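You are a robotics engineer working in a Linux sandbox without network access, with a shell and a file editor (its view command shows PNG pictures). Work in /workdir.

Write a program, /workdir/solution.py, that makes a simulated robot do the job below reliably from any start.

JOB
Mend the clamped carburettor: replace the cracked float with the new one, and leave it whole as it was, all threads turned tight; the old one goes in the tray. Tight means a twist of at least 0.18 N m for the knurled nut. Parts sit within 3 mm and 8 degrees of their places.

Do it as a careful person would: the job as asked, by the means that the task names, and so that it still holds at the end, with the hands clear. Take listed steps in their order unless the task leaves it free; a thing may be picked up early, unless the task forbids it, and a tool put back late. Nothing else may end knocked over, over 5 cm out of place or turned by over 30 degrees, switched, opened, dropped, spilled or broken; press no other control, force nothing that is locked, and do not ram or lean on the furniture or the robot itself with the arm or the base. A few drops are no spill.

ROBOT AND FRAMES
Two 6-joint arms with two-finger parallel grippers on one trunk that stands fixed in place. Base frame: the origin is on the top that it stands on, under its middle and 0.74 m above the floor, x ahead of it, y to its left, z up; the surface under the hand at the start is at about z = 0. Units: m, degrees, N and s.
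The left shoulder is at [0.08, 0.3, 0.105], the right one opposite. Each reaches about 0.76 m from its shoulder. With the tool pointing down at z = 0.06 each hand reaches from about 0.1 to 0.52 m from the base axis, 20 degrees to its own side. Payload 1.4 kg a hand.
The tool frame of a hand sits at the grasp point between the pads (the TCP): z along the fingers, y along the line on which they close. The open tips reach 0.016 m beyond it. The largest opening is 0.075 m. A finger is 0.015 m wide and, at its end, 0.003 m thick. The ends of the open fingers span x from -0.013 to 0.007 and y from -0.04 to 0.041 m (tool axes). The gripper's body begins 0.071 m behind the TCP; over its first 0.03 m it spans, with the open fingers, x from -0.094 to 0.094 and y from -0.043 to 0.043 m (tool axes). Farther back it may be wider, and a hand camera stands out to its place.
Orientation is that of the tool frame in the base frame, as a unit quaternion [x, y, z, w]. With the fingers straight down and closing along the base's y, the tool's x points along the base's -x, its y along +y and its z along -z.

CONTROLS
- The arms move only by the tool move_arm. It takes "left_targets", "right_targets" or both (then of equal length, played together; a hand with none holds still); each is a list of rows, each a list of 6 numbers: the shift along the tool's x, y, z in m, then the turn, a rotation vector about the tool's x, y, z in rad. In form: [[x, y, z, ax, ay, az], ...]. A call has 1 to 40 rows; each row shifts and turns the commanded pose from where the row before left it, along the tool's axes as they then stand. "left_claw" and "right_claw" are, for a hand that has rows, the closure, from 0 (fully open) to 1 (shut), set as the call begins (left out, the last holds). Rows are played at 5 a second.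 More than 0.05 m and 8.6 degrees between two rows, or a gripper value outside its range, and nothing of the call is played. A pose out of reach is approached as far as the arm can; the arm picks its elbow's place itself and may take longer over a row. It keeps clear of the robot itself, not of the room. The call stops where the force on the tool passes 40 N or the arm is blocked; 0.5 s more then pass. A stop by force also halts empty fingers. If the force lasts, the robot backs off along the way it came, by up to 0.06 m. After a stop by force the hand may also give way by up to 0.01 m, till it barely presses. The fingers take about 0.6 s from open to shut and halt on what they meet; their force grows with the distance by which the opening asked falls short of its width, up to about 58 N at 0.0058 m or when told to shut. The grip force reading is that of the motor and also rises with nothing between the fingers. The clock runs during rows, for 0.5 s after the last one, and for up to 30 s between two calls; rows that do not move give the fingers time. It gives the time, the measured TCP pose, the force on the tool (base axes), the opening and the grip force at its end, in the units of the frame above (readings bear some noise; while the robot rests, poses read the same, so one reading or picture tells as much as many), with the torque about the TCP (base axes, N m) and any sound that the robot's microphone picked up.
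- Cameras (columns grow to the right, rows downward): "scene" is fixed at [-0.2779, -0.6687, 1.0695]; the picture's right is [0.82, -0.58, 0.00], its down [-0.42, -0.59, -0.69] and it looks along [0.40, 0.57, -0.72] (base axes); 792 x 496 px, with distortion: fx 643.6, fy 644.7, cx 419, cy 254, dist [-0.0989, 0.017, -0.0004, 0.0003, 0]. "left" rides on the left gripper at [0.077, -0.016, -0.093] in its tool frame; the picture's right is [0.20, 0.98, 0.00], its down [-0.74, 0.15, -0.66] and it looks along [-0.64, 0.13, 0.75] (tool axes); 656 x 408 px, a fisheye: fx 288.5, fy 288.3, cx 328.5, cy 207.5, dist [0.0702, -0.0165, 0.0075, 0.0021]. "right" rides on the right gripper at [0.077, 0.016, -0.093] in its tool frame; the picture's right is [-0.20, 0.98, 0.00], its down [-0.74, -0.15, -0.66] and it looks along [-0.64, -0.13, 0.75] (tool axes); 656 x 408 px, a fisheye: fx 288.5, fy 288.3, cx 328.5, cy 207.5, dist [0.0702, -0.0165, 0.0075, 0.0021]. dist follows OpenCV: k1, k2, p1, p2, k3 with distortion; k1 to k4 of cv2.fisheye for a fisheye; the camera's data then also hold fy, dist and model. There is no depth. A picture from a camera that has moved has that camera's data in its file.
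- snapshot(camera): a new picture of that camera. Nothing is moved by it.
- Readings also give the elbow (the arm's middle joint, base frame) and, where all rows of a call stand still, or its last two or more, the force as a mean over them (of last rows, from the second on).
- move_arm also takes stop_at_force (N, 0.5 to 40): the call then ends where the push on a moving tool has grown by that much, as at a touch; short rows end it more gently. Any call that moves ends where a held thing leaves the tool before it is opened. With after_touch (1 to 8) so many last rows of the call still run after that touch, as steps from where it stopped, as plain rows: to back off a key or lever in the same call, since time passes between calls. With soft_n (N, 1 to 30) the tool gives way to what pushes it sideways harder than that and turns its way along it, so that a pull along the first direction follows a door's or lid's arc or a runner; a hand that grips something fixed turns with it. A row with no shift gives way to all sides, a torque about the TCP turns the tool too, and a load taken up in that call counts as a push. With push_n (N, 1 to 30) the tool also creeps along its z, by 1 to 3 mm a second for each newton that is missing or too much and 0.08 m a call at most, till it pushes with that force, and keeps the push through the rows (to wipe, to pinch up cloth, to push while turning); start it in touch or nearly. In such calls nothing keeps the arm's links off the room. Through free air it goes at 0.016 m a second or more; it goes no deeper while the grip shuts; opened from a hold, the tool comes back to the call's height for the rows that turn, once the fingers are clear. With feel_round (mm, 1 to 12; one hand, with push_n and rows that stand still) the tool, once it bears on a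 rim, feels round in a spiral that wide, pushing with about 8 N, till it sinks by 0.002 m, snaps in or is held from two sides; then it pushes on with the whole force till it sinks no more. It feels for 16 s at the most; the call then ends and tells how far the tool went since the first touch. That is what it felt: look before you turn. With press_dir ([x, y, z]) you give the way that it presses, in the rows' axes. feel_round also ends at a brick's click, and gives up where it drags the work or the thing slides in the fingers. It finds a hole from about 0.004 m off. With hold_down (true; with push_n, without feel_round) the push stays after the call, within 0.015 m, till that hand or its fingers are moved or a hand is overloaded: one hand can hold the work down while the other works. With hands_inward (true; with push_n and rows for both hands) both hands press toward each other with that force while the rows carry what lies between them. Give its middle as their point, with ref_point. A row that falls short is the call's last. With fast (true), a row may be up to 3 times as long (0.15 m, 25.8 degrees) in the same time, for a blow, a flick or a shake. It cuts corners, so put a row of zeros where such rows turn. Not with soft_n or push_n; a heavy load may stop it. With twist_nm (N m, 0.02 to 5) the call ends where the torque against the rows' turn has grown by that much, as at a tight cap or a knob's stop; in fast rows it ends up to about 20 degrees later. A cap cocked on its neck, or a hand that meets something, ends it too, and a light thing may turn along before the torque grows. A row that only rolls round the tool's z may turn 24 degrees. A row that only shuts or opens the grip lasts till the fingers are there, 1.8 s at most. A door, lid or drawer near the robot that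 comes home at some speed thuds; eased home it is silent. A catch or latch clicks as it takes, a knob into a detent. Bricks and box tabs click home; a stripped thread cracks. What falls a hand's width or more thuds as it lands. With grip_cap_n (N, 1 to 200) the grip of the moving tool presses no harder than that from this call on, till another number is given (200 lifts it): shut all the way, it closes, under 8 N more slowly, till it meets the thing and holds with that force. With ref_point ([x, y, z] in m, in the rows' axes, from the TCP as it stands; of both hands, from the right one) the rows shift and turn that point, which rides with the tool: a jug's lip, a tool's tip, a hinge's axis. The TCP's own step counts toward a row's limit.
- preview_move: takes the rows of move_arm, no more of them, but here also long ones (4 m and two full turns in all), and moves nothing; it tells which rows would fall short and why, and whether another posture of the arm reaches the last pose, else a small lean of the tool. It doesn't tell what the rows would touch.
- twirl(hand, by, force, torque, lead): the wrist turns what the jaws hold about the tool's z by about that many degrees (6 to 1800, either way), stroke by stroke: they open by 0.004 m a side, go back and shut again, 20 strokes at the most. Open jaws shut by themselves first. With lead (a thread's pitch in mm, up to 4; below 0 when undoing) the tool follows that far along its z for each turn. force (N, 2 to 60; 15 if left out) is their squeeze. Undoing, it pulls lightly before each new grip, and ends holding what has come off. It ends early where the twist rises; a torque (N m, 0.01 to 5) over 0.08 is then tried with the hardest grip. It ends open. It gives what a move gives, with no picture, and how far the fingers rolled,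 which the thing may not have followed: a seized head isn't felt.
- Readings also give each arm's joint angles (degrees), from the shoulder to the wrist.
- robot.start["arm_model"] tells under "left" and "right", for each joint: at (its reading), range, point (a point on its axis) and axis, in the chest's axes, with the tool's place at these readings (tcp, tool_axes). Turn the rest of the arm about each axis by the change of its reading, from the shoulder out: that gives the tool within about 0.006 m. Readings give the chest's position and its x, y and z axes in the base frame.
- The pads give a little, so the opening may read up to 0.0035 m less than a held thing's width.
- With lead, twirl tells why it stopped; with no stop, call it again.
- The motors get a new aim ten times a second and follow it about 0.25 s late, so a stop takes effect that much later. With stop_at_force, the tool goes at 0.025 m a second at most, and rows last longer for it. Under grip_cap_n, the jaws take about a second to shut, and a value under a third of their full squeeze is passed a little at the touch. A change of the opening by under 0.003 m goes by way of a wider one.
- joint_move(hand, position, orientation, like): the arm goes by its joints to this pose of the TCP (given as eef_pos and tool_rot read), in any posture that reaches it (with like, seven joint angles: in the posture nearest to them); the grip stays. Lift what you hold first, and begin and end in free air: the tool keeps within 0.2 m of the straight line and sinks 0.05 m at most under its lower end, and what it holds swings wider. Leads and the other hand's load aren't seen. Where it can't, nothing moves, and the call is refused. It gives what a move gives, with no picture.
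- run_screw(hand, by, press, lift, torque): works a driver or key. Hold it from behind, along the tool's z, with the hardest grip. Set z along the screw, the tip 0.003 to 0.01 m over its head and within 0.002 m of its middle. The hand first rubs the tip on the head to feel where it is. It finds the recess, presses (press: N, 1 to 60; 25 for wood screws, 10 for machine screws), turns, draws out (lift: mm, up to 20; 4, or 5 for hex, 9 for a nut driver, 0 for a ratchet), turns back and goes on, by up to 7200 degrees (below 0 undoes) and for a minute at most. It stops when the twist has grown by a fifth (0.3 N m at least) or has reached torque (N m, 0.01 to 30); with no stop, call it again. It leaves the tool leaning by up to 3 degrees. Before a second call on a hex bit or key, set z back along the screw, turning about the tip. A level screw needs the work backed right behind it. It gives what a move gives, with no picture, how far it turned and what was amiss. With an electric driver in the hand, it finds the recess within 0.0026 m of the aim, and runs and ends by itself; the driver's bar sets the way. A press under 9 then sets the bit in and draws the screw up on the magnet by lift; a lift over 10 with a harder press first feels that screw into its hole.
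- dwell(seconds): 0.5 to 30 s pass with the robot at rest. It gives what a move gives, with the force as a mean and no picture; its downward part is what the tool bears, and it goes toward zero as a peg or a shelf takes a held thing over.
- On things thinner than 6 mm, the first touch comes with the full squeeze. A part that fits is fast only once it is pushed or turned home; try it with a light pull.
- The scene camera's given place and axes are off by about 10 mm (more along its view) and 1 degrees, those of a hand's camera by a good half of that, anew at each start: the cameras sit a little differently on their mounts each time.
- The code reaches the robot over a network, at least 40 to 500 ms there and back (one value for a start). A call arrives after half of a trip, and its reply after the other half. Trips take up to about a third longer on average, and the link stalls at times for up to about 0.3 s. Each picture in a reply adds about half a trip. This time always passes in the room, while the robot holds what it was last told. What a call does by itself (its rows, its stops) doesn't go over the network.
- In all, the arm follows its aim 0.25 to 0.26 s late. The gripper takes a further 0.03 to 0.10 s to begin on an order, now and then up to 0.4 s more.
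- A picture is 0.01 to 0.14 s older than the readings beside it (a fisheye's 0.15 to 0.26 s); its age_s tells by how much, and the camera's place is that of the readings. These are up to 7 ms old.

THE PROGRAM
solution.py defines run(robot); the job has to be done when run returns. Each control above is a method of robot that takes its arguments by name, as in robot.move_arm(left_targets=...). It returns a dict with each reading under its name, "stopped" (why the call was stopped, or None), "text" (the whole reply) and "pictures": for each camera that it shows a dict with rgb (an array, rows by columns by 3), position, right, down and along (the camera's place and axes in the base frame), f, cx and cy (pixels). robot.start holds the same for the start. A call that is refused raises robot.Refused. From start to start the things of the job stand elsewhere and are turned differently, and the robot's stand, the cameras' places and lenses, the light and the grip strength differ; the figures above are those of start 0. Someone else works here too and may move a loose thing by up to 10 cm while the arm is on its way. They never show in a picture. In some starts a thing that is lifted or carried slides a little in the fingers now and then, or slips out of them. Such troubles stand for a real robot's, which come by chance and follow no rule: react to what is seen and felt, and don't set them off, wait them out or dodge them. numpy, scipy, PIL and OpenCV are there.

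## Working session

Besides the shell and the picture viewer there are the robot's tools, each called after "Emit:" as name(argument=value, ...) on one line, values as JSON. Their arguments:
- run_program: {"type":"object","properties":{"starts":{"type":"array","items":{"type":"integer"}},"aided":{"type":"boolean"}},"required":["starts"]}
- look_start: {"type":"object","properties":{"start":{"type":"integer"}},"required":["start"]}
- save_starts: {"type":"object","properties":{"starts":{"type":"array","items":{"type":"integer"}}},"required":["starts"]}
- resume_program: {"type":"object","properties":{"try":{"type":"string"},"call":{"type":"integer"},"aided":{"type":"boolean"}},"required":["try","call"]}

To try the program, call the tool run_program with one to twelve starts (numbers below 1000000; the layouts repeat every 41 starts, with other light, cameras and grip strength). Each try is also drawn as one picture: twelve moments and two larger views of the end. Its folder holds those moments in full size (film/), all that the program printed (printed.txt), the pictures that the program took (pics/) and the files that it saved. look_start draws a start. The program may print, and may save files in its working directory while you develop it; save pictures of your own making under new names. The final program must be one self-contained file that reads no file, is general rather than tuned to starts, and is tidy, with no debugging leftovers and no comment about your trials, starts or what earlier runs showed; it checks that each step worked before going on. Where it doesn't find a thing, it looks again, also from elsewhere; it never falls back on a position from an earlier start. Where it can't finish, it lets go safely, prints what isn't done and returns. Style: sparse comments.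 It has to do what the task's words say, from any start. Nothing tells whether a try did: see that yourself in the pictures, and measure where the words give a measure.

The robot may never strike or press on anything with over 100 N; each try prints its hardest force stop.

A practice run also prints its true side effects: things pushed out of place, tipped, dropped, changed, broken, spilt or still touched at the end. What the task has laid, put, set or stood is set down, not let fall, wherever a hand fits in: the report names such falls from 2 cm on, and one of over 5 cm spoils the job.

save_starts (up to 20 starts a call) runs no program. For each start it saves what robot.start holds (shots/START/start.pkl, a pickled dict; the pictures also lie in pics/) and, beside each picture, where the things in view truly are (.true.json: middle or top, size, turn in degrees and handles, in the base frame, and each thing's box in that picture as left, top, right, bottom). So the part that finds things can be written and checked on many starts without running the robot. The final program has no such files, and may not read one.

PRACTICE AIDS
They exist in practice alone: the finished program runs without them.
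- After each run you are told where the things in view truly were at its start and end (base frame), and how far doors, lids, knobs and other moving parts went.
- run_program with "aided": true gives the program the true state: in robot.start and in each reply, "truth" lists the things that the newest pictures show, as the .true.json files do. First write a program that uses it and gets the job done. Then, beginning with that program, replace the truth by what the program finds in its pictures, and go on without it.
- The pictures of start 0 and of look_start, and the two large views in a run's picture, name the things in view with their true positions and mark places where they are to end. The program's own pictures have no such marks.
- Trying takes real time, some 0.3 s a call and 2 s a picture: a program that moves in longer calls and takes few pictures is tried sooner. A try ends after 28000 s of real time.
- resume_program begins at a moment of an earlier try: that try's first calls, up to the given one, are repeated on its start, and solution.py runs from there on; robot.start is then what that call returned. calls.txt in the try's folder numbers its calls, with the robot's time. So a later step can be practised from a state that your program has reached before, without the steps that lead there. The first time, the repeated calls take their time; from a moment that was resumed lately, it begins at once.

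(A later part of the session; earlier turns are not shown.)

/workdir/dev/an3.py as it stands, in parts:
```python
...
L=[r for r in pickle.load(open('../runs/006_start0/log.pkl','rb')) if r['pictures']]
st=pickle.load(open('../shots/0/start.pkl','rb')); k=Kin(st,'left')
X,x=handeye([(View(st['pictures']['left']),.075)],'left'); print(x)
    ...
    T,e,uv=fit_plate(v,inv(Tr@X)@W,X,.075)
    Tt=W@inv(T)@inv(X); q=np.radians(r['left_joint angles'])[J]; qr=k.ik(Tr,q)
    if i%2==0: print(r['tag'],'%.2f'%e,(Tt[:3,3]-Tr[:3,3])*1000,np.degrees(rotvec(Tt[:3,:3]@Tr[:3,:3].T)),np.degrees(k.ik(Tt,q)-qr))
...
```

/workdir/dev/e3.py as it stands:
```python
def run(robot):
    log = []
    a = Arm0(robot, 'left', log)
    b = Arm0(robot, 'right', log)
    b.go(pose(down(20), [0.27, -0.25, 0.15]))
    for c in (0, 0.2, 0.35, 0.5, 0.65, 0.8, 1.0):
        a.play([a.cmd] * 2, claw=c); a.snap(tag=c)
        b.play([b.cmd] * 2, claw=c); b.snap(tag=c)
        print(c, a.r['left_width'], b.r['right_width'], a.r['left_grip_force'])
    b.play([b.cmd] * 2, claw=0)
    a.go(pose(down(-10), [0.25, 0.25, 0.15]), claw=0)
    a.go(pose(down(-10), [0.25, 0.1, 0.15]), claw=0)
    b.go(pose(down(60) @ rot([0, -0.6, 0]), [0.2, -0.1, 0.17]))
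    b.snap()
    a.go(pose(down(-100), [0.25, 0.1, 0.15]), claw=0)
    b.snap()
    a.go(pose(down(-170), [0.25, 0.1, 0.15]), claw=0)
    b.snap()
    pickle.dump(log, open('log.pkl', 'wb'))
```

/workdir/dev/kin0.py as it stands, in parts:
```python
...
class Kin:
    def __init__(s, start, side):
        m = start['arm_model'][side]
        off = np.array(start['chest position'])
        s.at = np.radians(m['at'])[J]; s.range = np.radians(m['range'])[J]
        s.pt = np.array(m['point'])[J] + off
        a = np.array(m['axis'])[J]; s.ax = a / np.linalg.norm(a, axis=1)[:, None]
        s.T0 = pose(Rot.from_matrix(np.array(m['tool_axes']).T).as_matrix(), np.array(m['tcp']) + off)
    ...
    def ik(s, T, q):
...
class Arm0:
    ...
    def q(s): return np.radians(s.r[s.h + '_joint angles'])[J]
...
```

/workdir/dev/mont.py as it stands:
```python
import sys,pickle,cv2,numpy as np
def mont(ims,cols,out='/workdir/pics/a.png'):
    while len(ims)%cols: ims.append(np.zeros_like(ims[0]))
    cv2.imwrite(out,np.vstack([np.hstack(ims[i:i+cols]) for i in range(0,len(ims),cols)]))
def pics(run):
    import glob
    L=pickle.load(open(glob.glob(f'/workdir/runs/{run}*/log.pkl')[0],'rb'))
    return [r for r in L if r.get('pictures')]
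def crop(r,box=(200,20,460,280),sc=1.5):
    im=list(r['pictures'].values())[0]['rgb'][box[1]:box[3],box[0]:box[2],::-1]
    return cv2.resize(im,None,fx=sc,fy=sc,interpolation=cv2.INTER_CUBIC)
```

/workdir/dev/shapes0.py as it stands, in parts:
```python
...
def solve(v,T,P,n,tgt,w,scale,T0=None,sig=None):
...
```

View /workdir/pics/a.png

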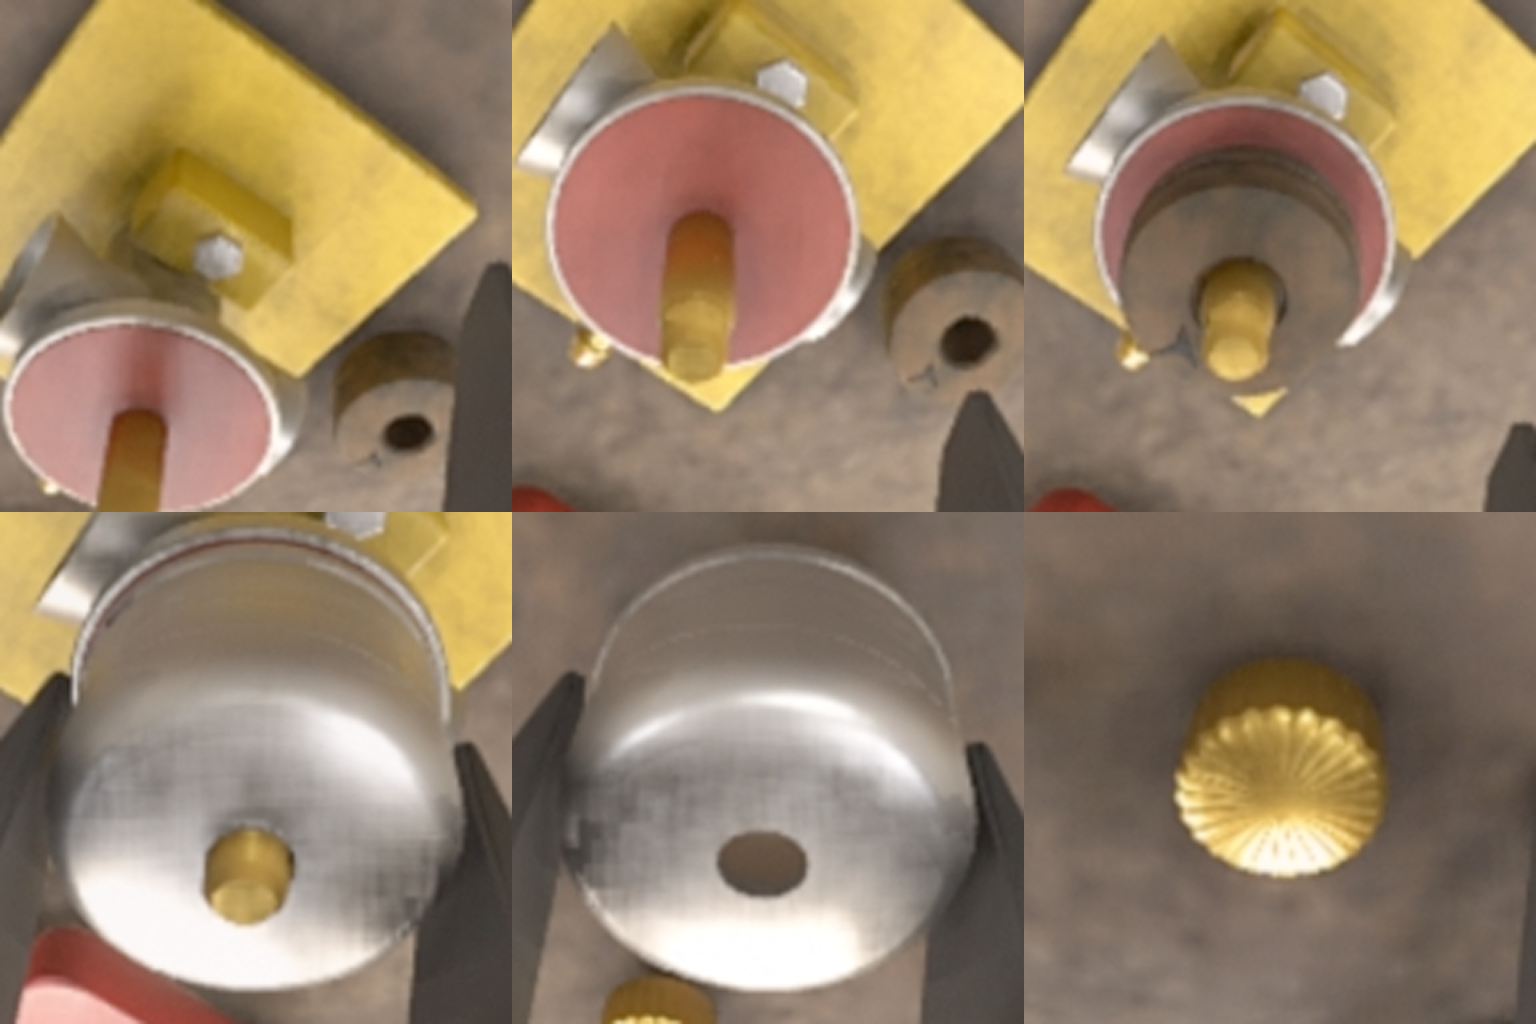

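```bash
mkdir -p /workdir/src; cd /workdir/src; cat > a_geometry.py <<'E'
"""Replace the float of the clamped carburettor.

Each hand camera is calibrated against its own fingers, and the arm's joint offsets against
the carburettor. Parts are located by fitting their outlines to the pictures.
"""
import cv2
import numpy as np
from scipy.spatial.transform import Rotation

MM = 0.001
DEG = np.pi / 180
UP = np.array([0.0, 0.0, 1.0])


class GiveUp(Exception):
    """The job cannot be carried on."""


# ---------------------------------------------------------------- geometry

def pose(R=None, p=(0, 0, 0)):
    T = np.eye(4)
    if R is not None:
        T[:3, :3] = R
    T[:3, 3] = p
    return T


def inv(T):
    return pose(T[:3, :3].T, -T[:3, :3].T @ T[:3, 3])


def rot(v):
    return cv2.Rodrigues(np.array(v, float))[0]


def rotvec(R):
    return Rotation.from_matrix(R).as_rotvec()


def apply(T, P):
    return np.asarray(P) @ T[:3, :3].T + T[:3, 3]


def nudge(T, x):
    return T @ pose(rot(x[3:]), x[:3])


def difference(A, B):
    D = inv(A) @ B
    return np.r_[D[:3, 3], rotvec(D[:3, :3])]


def shifted(T, d):
    return pose(T[:3, :3], T[:3, 3] + d)


def upright(xy, z=0.0, yaw=0.0):
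    return pose(rot(UP * yaw), [xy[0], xy[1], z])


def down(xy, z, yaw):
    """Tool pose with the fingers straight down and the camera looking along yaw."""
    return upright(xy, z, yaw) @ np.diag([-1.0, 1.0, -1.0, 1.0])


def heading(T):
    return np.arctan2(-T[0, 1], T[1, 1])


def wrap(a):
    return (a + np.pi) % (2 * np.pi) - np.pi


def unit(v):
    return v / (np.linalg.norm(v, axis=-1, keepdims=True) + 1e-12)


def dist(a, b):
    return float(np.hypot(a[0] - b[0], a[1] - b[1]))


def line(A, B, step, turn=7 * DEG):
    v, d = rotvec(A[:3, :3].T @ B[:3, :3]), B[:3, 3] - A[:3, 3]
    n = int(max(1, np.ceil(np.linalg.norm(d) / step), np.ceil(np.linalg.norm(v) / turn)))
    return [pose(A[:3, :3] @ rot(v * k / n), A[:3, 3] + d * k / n) for k in range(1, n + 1)]


def lathe(*profile):
    """Points of a solid of revolution, from (radius, height) pairs in mm."""
    a = np.linspace(0, 2 * np.pi, 72, endpoint=False)
    return np.vstack([np.c_[r * np.cos(a), r * np.sin(a), np.full(len(a), z)] for r, z in profile]) * MM


def box(length, width, bottom, top):
    return np.array([(x * length / 2, y * width / 2, z)
                     for x in (-1, 1) for y in (-1, 1) for z in (bottom, top)]) * MM

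E
cat > b_view.py <<'E'

# ---------------------------------------------------------------- pictures

def sample(image, uv):
    uv = np.asarray(uv, np.float32)
    return cv2.remap(image, uv[..., 0], uv[..., 1], cv2.INTER_LINEAR, borderMode=cv2.BORDER_REPLICATE)


class View:
    """A picture with its lens, its place (T) and a few colour channels."""

    def __init__(self, picture):
        rgb = np.asarray(picture['rgb'])[..., :3].astype(np.float32)
        self.size = np.array(rgb.shape[1::-1])
        self.f = np.array([picture['f'], picture.get('fy', picture['f'])])
        self.centre = np.array([picture['cx'], picture['cy']])
        self.k = np.array(picture.get('dist', np.zeros(5)), float)
        self.fisheye = picture.get('model') == 'fisheye'
        axes = np.array([picture['right'], picture['down'], picture['along']]).T
        self.T = pose(Rotation.from_matrix(axes).as_matrix(), picture['position'])
        self.rgb = rgb
        r, g, b = np.moveaxis(rgb, 2, 0)
        self.channels = {'colour': rgb * 0.6, 'yellow': (r + g) / 2 - b, 'red': r - g, 'light': (r + g + b) / 3,
                         'dark': -60 * np.log(np.maximum(1.3 * r - 0.3 * b, 0) + 25)}
        self.hidden = np.zeros(rgb.shape[:2], np.uint8)

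    def project(self, P):
        P, k = np.asarray(P, float), self.k
        if self.fisheye:
            r = np.hypot(P[..., 0], P[..., 1]) + 1e-12
            t = np.minimum(np.arctan2(r, P[..., 2]), 1.6)
            u = t * t
            xy = P[..., :2] * (t * (1 + u * (k[0] + u * (k[1] + u * (k[2] + u * k[3])))) / r)[..., None]
        else:
            depth = np.maximum(P[..., 2], 1e-3)
            x, y = P[..., 0] / depth, P[..., 1] / depth
            u = np.minimum(x * x + y * y, 2.0)
            g = 1 + u * (k[0] + u * (k[1] + u * k[4]))
            xy = np.stack([x * g + 2 * k[2] * x * y + k[3] * (u + 2 * x * x),
                           y * g + k[2] * (u + 2 * y * y) + 2 * k[3] * x * y], -1)
        return np.clip(xy * self.f + self.centre, -4000, 4000)

    def pixels(self, T, P):
        return self.project(apply(T, P))

    def rays(self, uv):
        uv = np.asarray(uv, float).reshape(-1, 1, 2)
        K = np.array([[self.f[0], 0, self.centre[0]], [0, self.f[1], self.centre[1]], [0, 0, 1]])
        undistort = cv2.fisheye.undistortPoints if self.fisheye else cv2.undistortPoints
        xy = undistort(uv, K, self.k).reshape(-1, 2)
        return unit(np.c_[xy, np.ones(len(xy))])

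    def shows(self, uv, mask=None):
        mask = self.hidden if mask is None else mask
        ij = np.round(uv).astype(int)
        inside = ((ij > 3) & (ij < self.size - 4)).all(-1)
        if self.fisheye:
            inside &= np.linalg.norm((uv - self.centre) / self.f, axis=-1) < 1.15
        ij = np.clip(ij, 0, self.size - 1)
        return inside & (mask[ij[..., 1], ij[..., 0]] == 0)

    def corners(self, T, solid):
        C = apply(T, solid)
        flat = C[:, :2] / np.maximum(C[:, 2:], 5 * MM)
        return solid[cv2.convexHull((flat * 1000).astype(np.float32), returnPoints=False)[:, 0]]

    def trace(self, T, corners, step=2.5, closed=True):
        """Evenly spaced points along a polyline, with their normals in the picture."""
        if closed:
            corners = np.vstack([corners, corners[:1]])
        s = np.r_[0, np.cumsum(np.linalg.norm(np.diff(self.pixels(T, corners), axis=0), axis=1))]
        u = np.arange(min(step, s[-1]) / 2, s[-1] + 1e-9, step)
        before, P, after = (np.stack([np.interp(u + o, s, c) for c in corners.T], 1) for o in (-1, 0, 1))
        t = unit(self.pixels(T, after) - self.pixels(T, before))
        return P, np.c_[t[:, 1], -t[:, 0]]

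    def outline(self, T, solid, step=2.5):
        return self.trace(T, self.corners(T, solid), step)

    def cover(self, mask, T, solid, grow=2):
        polygon = [np.round(self.pixels(T, self.outline(T, solid, 4)[0])).astype(np.int32)]
        cv2.fillPoly(mask, polygon, 1)
        if grow:
            cv2.polylines(mask, polygon, True, 1, 2 * grow)
        return mask

    def edges(self, channel, uv, normal, reach):
        """Offset and strength of the best edge along each normal; one-valued channels must fall outward."""
        d = np.arange(-reach - 2, reach + 2.01, 0.5)
        across = normal[:, ::-1] * [1, -1]
        along = uv[:, None] + normal[:, None] * d[:, None]
        profile = sum(sample(self.channels[channel], along + across[:, None] * o) for o in (-1, 0, 1)) / 3
        g, d = profile[:, :-3] - profile[:, 3:], (d[:-3] + d[3:]) / 2
        g = np.linalg.norm(g, axis=2) if g.ndim == 3 else np.maximum(g, 0)
        peak = (g[:, 1:-1] >= g[:, :-2]) & (g[:, 1:-1] > g[:, 2:])
        score = np.sqrt(g[:, 1:-1]) * peak * np.exp(-0.5 * (d[1:-1] / (0.9 * reach)) ** 2)
        rows, i = np.arange(len(uv)), score.argmax(1) + 1
        left, mid, right = g[rows, i - 1], g[rows, i], g[rows, i + 1]
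        offset = d[i] + 0.25 * (left - right) / np.minimum(left - 2 * mid + right, -1e-6)
        found = score.max(1) > 0
        return np.where(found, offset, 0), np.where(found, mid, 0)

    def response(self, channel, uv, normal):
        """Edge strength across the normals at any array of pixels, on a blurred picture."""
        key = channel + ' blurred'
        if key not in self.channels:
            self.channels[key] = cv2.GaussianBlur(self.channels[channel], (0, 0), 1.2)
        g = sample(self.channels[key], uv - 1.5 * normal) - sample(self.channels[key], uv + 1.5 * normal)
        return np.clip(np.linalg.norm(g, axis=2) if g.ndim == 3 else g, 0, 20) / 20


class Fit:
    """Pose (T, in the camera's frame) at which a model's edges lie on those of a picture."""

    def __init__(self, view, model, guess, spread, search=0, reaches=(6, 4, 3, 2, 2)):
        self.view, self.model, self.T = view, model, guess
        self.support, self.shares, self.count, self.information = 0.0, [], 0, np.zeros((6, 6))
        prior = 1 / np.asarray(spread) ** 2
        if search:
            self.slide(search)
        for reach in reaches:
            edges = self.visible()
            if sum(len(e[0]) for e in edges) < 12:
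                return
            self.refine(edges, guess, prior, reach)

    def visible(self):
        edges = []
        for P, normal, channel, mask in self.model(self.view, self.T):
            keep = self.view.shows(self.view.pixels(self.T, P), mask)
            edges.append((P[keep], normal[keep], channel))
        return edges

    def slide(self, radius):
        steps = np.arange(-radius, radius + 0.1, 1.5)
        shifts = np.stack(np.meshgrid(steps, steps), -1).reshape(-1, 1, 2)
        edges = [(self.view.pixels(self.T, P), n, c) for P, n, c in self.visible() if len(P)]
        if not edges:
            return
        score = sum(self.view.response(c, uv + shifts, n).sum(1) for uv, n, c in edges)
        score *= 1 - 0.15 * (shifts[:, 0] ** 2).sum(1) / radius ** 2
        middle = np.vstack([e[0] for e in edges]).mean(0)
        before, after = self.view.rays([middle, middle + shifts[score.argmax(), 0]])
        self.T = pose(rot(np.cross(before, after))) @ self.T

    def refine(self, edges, guess, prior, reach):
        view = self.view
        found = [view.edges(c, view.pixels(self.T, P), n, reach) for P, n, c in edges if len(P)]
        offset, strength = (np.concatenate(a) for a in zip(*found))
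        P, normal = np.vstack([e[0] for e in edges]), np.vstack([e[1] for e in edges])
        target = view.pixels(self.T, P) + normal * offset[:, None]

        def miss(T):
            return ((view.pixels(T, P) - target) * normal).sum(1)

        for _ in range(3):
            r = miss(self.T)
            J = np.array([miss(nudge(self.T, e * 1e-5)) - r for e in np.eye(6)]) / 1e-5
            weight = np.clip(strength / 12, 0, 1) / (1 + (r / (0.25 * reach)) ** 2)
            self.information = J * weight @ J.T
            pull = J * weight @ r + prior * difference(guess, self.T)
            self.T = nudge(self.T, -np.linalg.solve(self.information + np.diag(prior), pull))
        hit = (np.abs(miss(self.T)) < 0.8) & (strength > 4)
        groups = np.split(hit, np.cumsum([len(e[0]) for e in edges])[:-1])
        self.shares = [g.mean() if len(g) else 0.0 for g in groups]
        self.support, self.count = hit.mean(), len(hit)

E
cat > c_models.py <<'E'

# ---------------------------------------------------------------- shapes

# A finger's silhouette in mm: along the tool's x, outward from the pad, along the tool's z.
FINGER_BACK = np.array([(6.8, 1.8, 14), (6.7, 2.7, 10), (6.9, 4.3, 0), (7, 5.3, -6), (7.2, 6.2, -12),
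                        (7.6, 10.8, -24), (8, 16.3, -38), (7.1, 22.8, -52)]) * MM
FINGER_PAD = np.array([(-49.5, 0.6, -42), (-41.8, 0.8, -29), (-31.7, 0.3, -17), (-23.6, -0.1, -7),
                       (-17.5, -0.4, 1), (-11.3, -0.4, 8), (-7.3, -0.3, 13)]) * MM
FINGER_TIP = np.array([(5.8, 0.4, 16), (5.8, 2, 16)]) * MM
FINGER_ROOT = np.array([(8, 26, -70), (8, 0, -70), (-75, 0, -70), (-75, 20, -70)]) * MM
RAIL = np.array([(0.8, -25, -69.4), (0.8, -7, -69.4)]) * MM
TIP = 0.016
OPEN = 0.075


def finger(points, side, width):
    return points * [1, side, 1] + [0, side * width / 2, 0]


def gripper_model(width, far):
    """Edges of both fingers; far is the side (+1 or -1 along y) of the one farther from the camera."""
    def model(view, T):
        lines = [(finger(FINGER_BACK, s, width), s, 3) for s in (-1, 1)]
        lines += [(finger(FINGER_TIP, s, width), s, 0.6) for s in (-1, 1)]
        lines += [(finger(FINGER_PAD, s, width), s, 3) for s in (-1, 1) if s == far or width > 0.06]
        if width > 0.07:
            lines.append((finger(RAIL, far, 0), far, 5))
        return [(*view.trace(T, P[::s], step, closed=False), 'dark', None) for P, s, step in lines]
    return model


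def cover_fingers(view, T, width):
    solid = np.vstack([FINGER_BACK, FINGER_BACK * [1, 0, 1], FINGER_PAD, FINGER_TIP, FINGER_ROOT])
    for side in (-1, 1):
        for piece in (solid[:, 2] > -0.013, solid[:, 2] < -0.005):
            view.cover(view.hidden, T, finger(solid[piece], side, width))
    view.cover(view.hidden, T, box(16, 130, -100, -63))

E
cd ../dev; cat > core.py <<'E'
import glob as _g
for _f in sorted(_g.glob('/workdir/src/[a-z]_*.py')): exec(compile(open(_f).read(),_f,'exec'))
import pickle, json
np.set_printoptions(precision=2,suppress=True,linewidth=170)
def dbg(*a): print(*a)
def read(r,h): return pose(Rotation.from_quat(r[h+'_tool_rot']).as_matrix(),r[h+'_eef_pos'])
def draw(v,items,sc=2,gamma=.8):
    im=cv2.resize((255*(v.rgb[:,:,::-1]/255.)**gamma).astype(np.uint8),None,fx=sc,fy=sc,interpolation=cv2.INTER_CUBIC)
    for uv,col in items:
        for u in uv: cv2.circle(im,tuple(np.round((u+.5)*sc-.5).astype(int)),1,col,-1)
    return im
def fitpts(f): return np.vstack([f.view.pixels(f.T,e[0]) for e in f.visible()])
def around(im,uv,sc,half):
    c=((uv.min(0)+uv.max(0))/2*sc).astype(int); im=cv2.copyMakeBorder(im,half,half,half,half,0)
    c=np.clip(c,0,[im.shape[1]-2*half,im.shape[0]-2*half])
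    return im[c[1]:c[1]+2*half,c[0]:c[0]+2*half].copy()
from mont import mont, pics
E
cat > dims.py <<'E'
from core import *
from scipy.optimize import least_squares
D=dict(pa=120,pb=100,pt=8,gr=26.5,r1=5.5,z1=96,r2=4,ch=1,cr=25.4,cl=26,cf=4,hr=5.2,nr=12.6,nb=.5,nt=1.5,nh=14.5,fr=20.5,ff=2,fh=7,nb2=0)
def shapes(D):
    g=lambda **k:None
    S={}
    S['plate']=box(D['pa'],D['pb'],0,D['pt']); S['gasket']=lathe((D['gr'],66))
    S['stem']=lathe((D['r1'],66),(D['r1'],D['z1'])); S['stud']=lathe((D['r2'],100),(D['r2'],106-D['ch']),(D['r2']-D['ch'],106))
    fil=lambda r,z,f:[(r-f+f*np.cos(a),z-f+f*np.sin(a)) for a in np.linspace(0,np.pi/2,4)]
    S['cup']=lathe((D['cl'],66),(D['cl'],67),*fil(D['cr'],100,D['cf']))
    S['nut']=lathe((D['nr']-D['nb'],100),(D['nr'],100+D['nb']),(D['nr'],100+D['nh']-D['nt']),(D['nr']-D['nt'],100+D['nh']))
    return S
BODY=np.vstack([lathe((29,58),(29,68)),box(44,80,20,52)])
def carb(stage,S):
    def model(v,T):
        m=v.hidden.copy(); out=[]
        order={'full':[('nut','yellow'),('cup','colour')],'cup':[('stud','yellow'),('cup','colour')],'bare':[('stud','yellow'),('stem','yellow'),('gasket','red')]}[stage]
        for n,c in order:
            out.append((*v.outline(T,S[n],1.5 if n in('stud','nut') else 2.5),c,m.copy())); v.cover(m,T,S[n])
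        v.cover(m,T,BODY); out.append((*v.outline(T,S['plate']),'yellow',m))
        return out
    return model
items=[]
for run in ('008','009','010'):
    for r in pics(run):
        if r['tag'] in('full','cup','bare') and 'Tt' in r:
            v=View(r['pictures']['left']); cover_fingers(v,inv(r['X']),r['left_width'])
            W=upright([.172,.03],0,-94*DEG); items.append([r['tag'],v,inv(r['Tt']@r['X'])@W,r])
keys=['pt','gr','r1','z1','r2','ch','cr','cl','cf','nr','nb','nt','nh']; sig=np.array([1,2,1,3,1,.5,1,1,2,1,.5,1,.5])
D0=dict(D)
for it in range(6):
    S=shapes(D); H=np.diag(1/sig**2); b=-H@np.array([D[k]-D0[k] for k in keys])
    for item in items:
        tag,v,T,r=item
        f=Fit(v,carb(tag,S),T,[.01]*3+[.1]*3,reaches=(5,3,2) if it<2 else (2,2)); item[2]=T=f.T; item.append(f) if False else None; r['f']=f
        E=f.visible(); P=np.vstack([e[0] for e in E]); n=np.vstack([e[1] for e in E]); uv=v.pixels(T,P)
        o,g=(np.concatenate(a) for a in zip(*[v.edges(c,v.pixels(T,p),nn,4 if it<3 else 2) for p,nn,c in E if len(p)]))
        Jx=np.array([((v.pixels(nudge(T,e*1e-5),P)-uv)*n).sum(1)/1e-5 for e in np.eye(6)])
        Jp=[]
        for k in keys:
            S2=shapes({**D,k:D[k]+.2}); E2=carb(tag,S2)(v,T); E1=carb(tag,S)(v,T); col=[]
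            for (p,nn,c),e1,e2 in zip(E,E1,E2):
                if not len(p): continue
                u=v.pixels(T,p); dd=[]
                for e in (e1,e2):
                    u2=v.pixels(T,e[0]); j=((u[:,None]-u2)**2).sum(2).argmin(1); dd.append(((u2[j]-u)*(nn+e[1][j])/2).sum(1))
                col.append((dd[1]-dd[0])/.2)
            Jp.append(np.concatenate(col))
        Jp=np.array(Jp); w=np.clip(g/12,0,1)/(1+(o/(1.5 if it<3 else .6))**2)
        A=Jx*w@Jx.T; B=Jx*w@Jp.T
        H+=Jp*w@Jp.T-B.T@np.linalg.solve(A,B); b+=Jp*w@o-B.T@np.linalg.solve(A,Jx*w@o)
    for k,d in zip(keys,np.linalg.solve(H,b)): D[k]+=d
    print({k:round(float(D[k]),2) for k in keys})
print(np.sqrt(np.diag(np.linalg.inv(H))))
import kin0
K=kin0.Kin(pickle.load(open('../shots/0/start.pkl','rb')),'left')
ims=[]
for i,(tag,v,T,r) in enumerate(items):
    Tt=W@inv(T)@inv(r['X']); Tr=read(r,'left'); q=K.ik(Tr,np.radians(r['left_joint angles'])[kin0.J])
    print(tag,np.array(r['f'].shares),'j6 %4d'%np.degrees(q[5]),(Tt[:3,3]-Tr[:3,3])*1000,np.degrees(K.ik(Tt,q)-q))
    if i in (0,5,12,15,18,21): u=fitpts(r['f']); ims.append(around(draw(v,[(u,(0,255,0))],3),v.pixels(T,[[0,0,.075]]),3,220))
mont(ims,3)
E
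python3 dims.py
```

```text
{'pt': 8.93, 'gr': 26.34, 'r1': 5.58, 'z1': 93.41, 'r2': 4.57, 'ch': 1.01, 'cr': 25.33, 'cl': 26.3, 'cf': 5.43, 'nr': 12.75, 'nb': 1.4, 'nt': 0.92, 'nh': 14.72}
{'pt': 9.3, 'gr': 26.37, 'r1': 5.61, 'z1': 93.63, 'r2': 4.72, 'ch': 1.11, 'cr': 25.27, 'cl': 26.4, 'cf': 5.03, 'nr': 12.73, 'nb': 2.18, 'nt': 0.48, 'nh': 14.97}
{'pt': 9.24, 'gr': 26.35, 'r1': 5.61, 'z1': 93.99, 'r2': 4.75, 'ch': 1.16, 'cr': 25.25, 'cl': 26.43, 'cf': 4.98, 'nr': 12.7, 'nb': 2.39, 'nt': 0.36, 'nh': 15.01}
{'pt': 9.21, 'gr': 26.33, 'r1': 5.63, 'z1': 94.01, 'r2': 4.75, 'ch': 1.26, 'cr': 25.29, 'cl': 26.45, 'cf': 5.1, 'nr': 12.7, 'nb': 2.49, 'nt': 0.26, 'nh': 14.9}
{'pt': 9.2, 'gr': 26.32, 'r1': 5.64, 'z1': 93.97, 'r2': 4.75, 'ch': 1.29, 'cr': 25.3, 'cl': 26.46, 'cf': 5.16, 'nr': 12.7, 'nb': 2.48, 'nt': 0.25, 'nh': 14.86}
{'pt': 9.18, 'gr': 26.32, 'r1': 5.64, 'z1': 93.95, 'r2': 4.75, 'ch': 1.31, 'cr': 25.31, 'cl': 26.46, 'cf': 5.2, 'nr': 12.7, 'nb': 2.48, 'nt': 0.27, 'nh': 14.86}
[0.3  0.07 0.05 0.69 0.04 0.16 0.07 0.05 0.2  0.04 0.16 0.43 0.41]
full [0.87 0.96 0.99] j6    1 [-0.88  4.47 -0.46] [-1.05  0.33 -0.02  1.17 -1.21  1.03]
full [0.89 0.94 0.97] j6   38 [-1.86  2.44 -0.68] [-0.99  0.44  0.03  1.13 -1.55  1.97]
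full [0.99 0.83 1.  ] j6   74 [-0.89  2.18 -0.1 ] [-1.14  0.1   0.29  0.9  -1.71  2.13]
full [0.94 0.9  0.99] j6  -45 [-0.06  6.15 -3.58] [-0.99  0.14  0.67  0.66 -1.19  0.22]
full [0.98 0.82 0.99] j6  -81 [-0.05  6.99 -4.31] [-0.89  0.06  0.78  0.72 -1.02  0.19]
full [0.7  0.89 0.97] j6   -3 [-3.25  4.11  0.47] [-0.7   1.01 -0.68  1.98 -0.88  1.95]
full [0.85 0.93 1.  ] j6   -1 [-1.15  6.71 -1.66] [-1.07  0.23  0.35  1.28 -1.14  1.02]
full [0.79 0.94 0.99] j6    0 [-1.27  5.1  -1.9 ] [-0.94  0.32  0.27  1.03 -1.12  1.1 ]
full [0.78 0.89 1.  ] j6    0 [-0.8   5.47 -1.94] [-1.07  0.23  0.39  0.9  -1.2   0.9 ]
full [0.83 0.96 0.99] j6    1 [-1.33  5.87 -1.02] [-1.    0.25  0.25  1.26 -1.12  0.91]
full [0.86 0.92 0.99] j6    0 [-1.45  4.91 -1.72] [-0.86  0.22  0.37  0.91 -1.08  1.08]
full [1.   0.86 1.  ] j6  -72 [-0.61  7.89 -3.91] [-0.92  0.    0.79  0.73 -1.05  1.26]
cup [0.95 0.93 1.  ] j6   -1 [-1.41  5.06 -1.52] [-0.85  0.25  0.29  1.03 -0.98  1.14]
cup [0.95 0.94 0.96] j6   48 [-0.14  3.98 -0.44] [-1.31  0.49 -0.08  1.27 -1.56  0.58]
cup [0.86 0.89 0.99] j6  -56 [-1.49  6.77 -3.51] [-0.7   0.2   0.59  0.86 -0.93  1.22]
cup [0.97 0.87 0.98] j6   -2 [-1.69  4.75  0.6 ] [-0.82  1.34 -1.01  2.33 -0.71  1.14]
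cup [0.91 0.95 1.  ] j6   -1 [-1.3   4.51 -1.55] [-0.89  0.19  0.34  0.84 -1.1   1.12]
cup [0.98 0.96 0.99] j6   -1 [-1.49  5.21 -1.52] [-0.9   0.23  0.33  1.   -1.06  1.15]
bare [0.3  0.91 1.   0.99] j6   -1 [-1.3   5.58 -1.96] [-0.87  0.    0.71  0.67 -0.93  1.1 ]
bare [0.62 0.79 1.   0.96] j6   48 [-0.02  4.59 -0.22] [-1.33  0.26  0.15  1.13 -1.4   0.67]
bare [0.62 0.72 1.   0.99] j6  -57 [-1.14  7.37 -3.02] [-0.87  0.03  0.67  0.82 -1.07  1.05]
bare [0.34 0.78 1.   0.96] j6   -2 [-2.41  5.18  0.55] [-0.74  1.09 -0.77  2.21 -0.74  1.25]
bare [0.37 0.83 1.   0.99] j6   -1 [-1.58  4.95 -2.  ] [-0.84 -0.06  0.74  0.52 -1.08  1.09]
```

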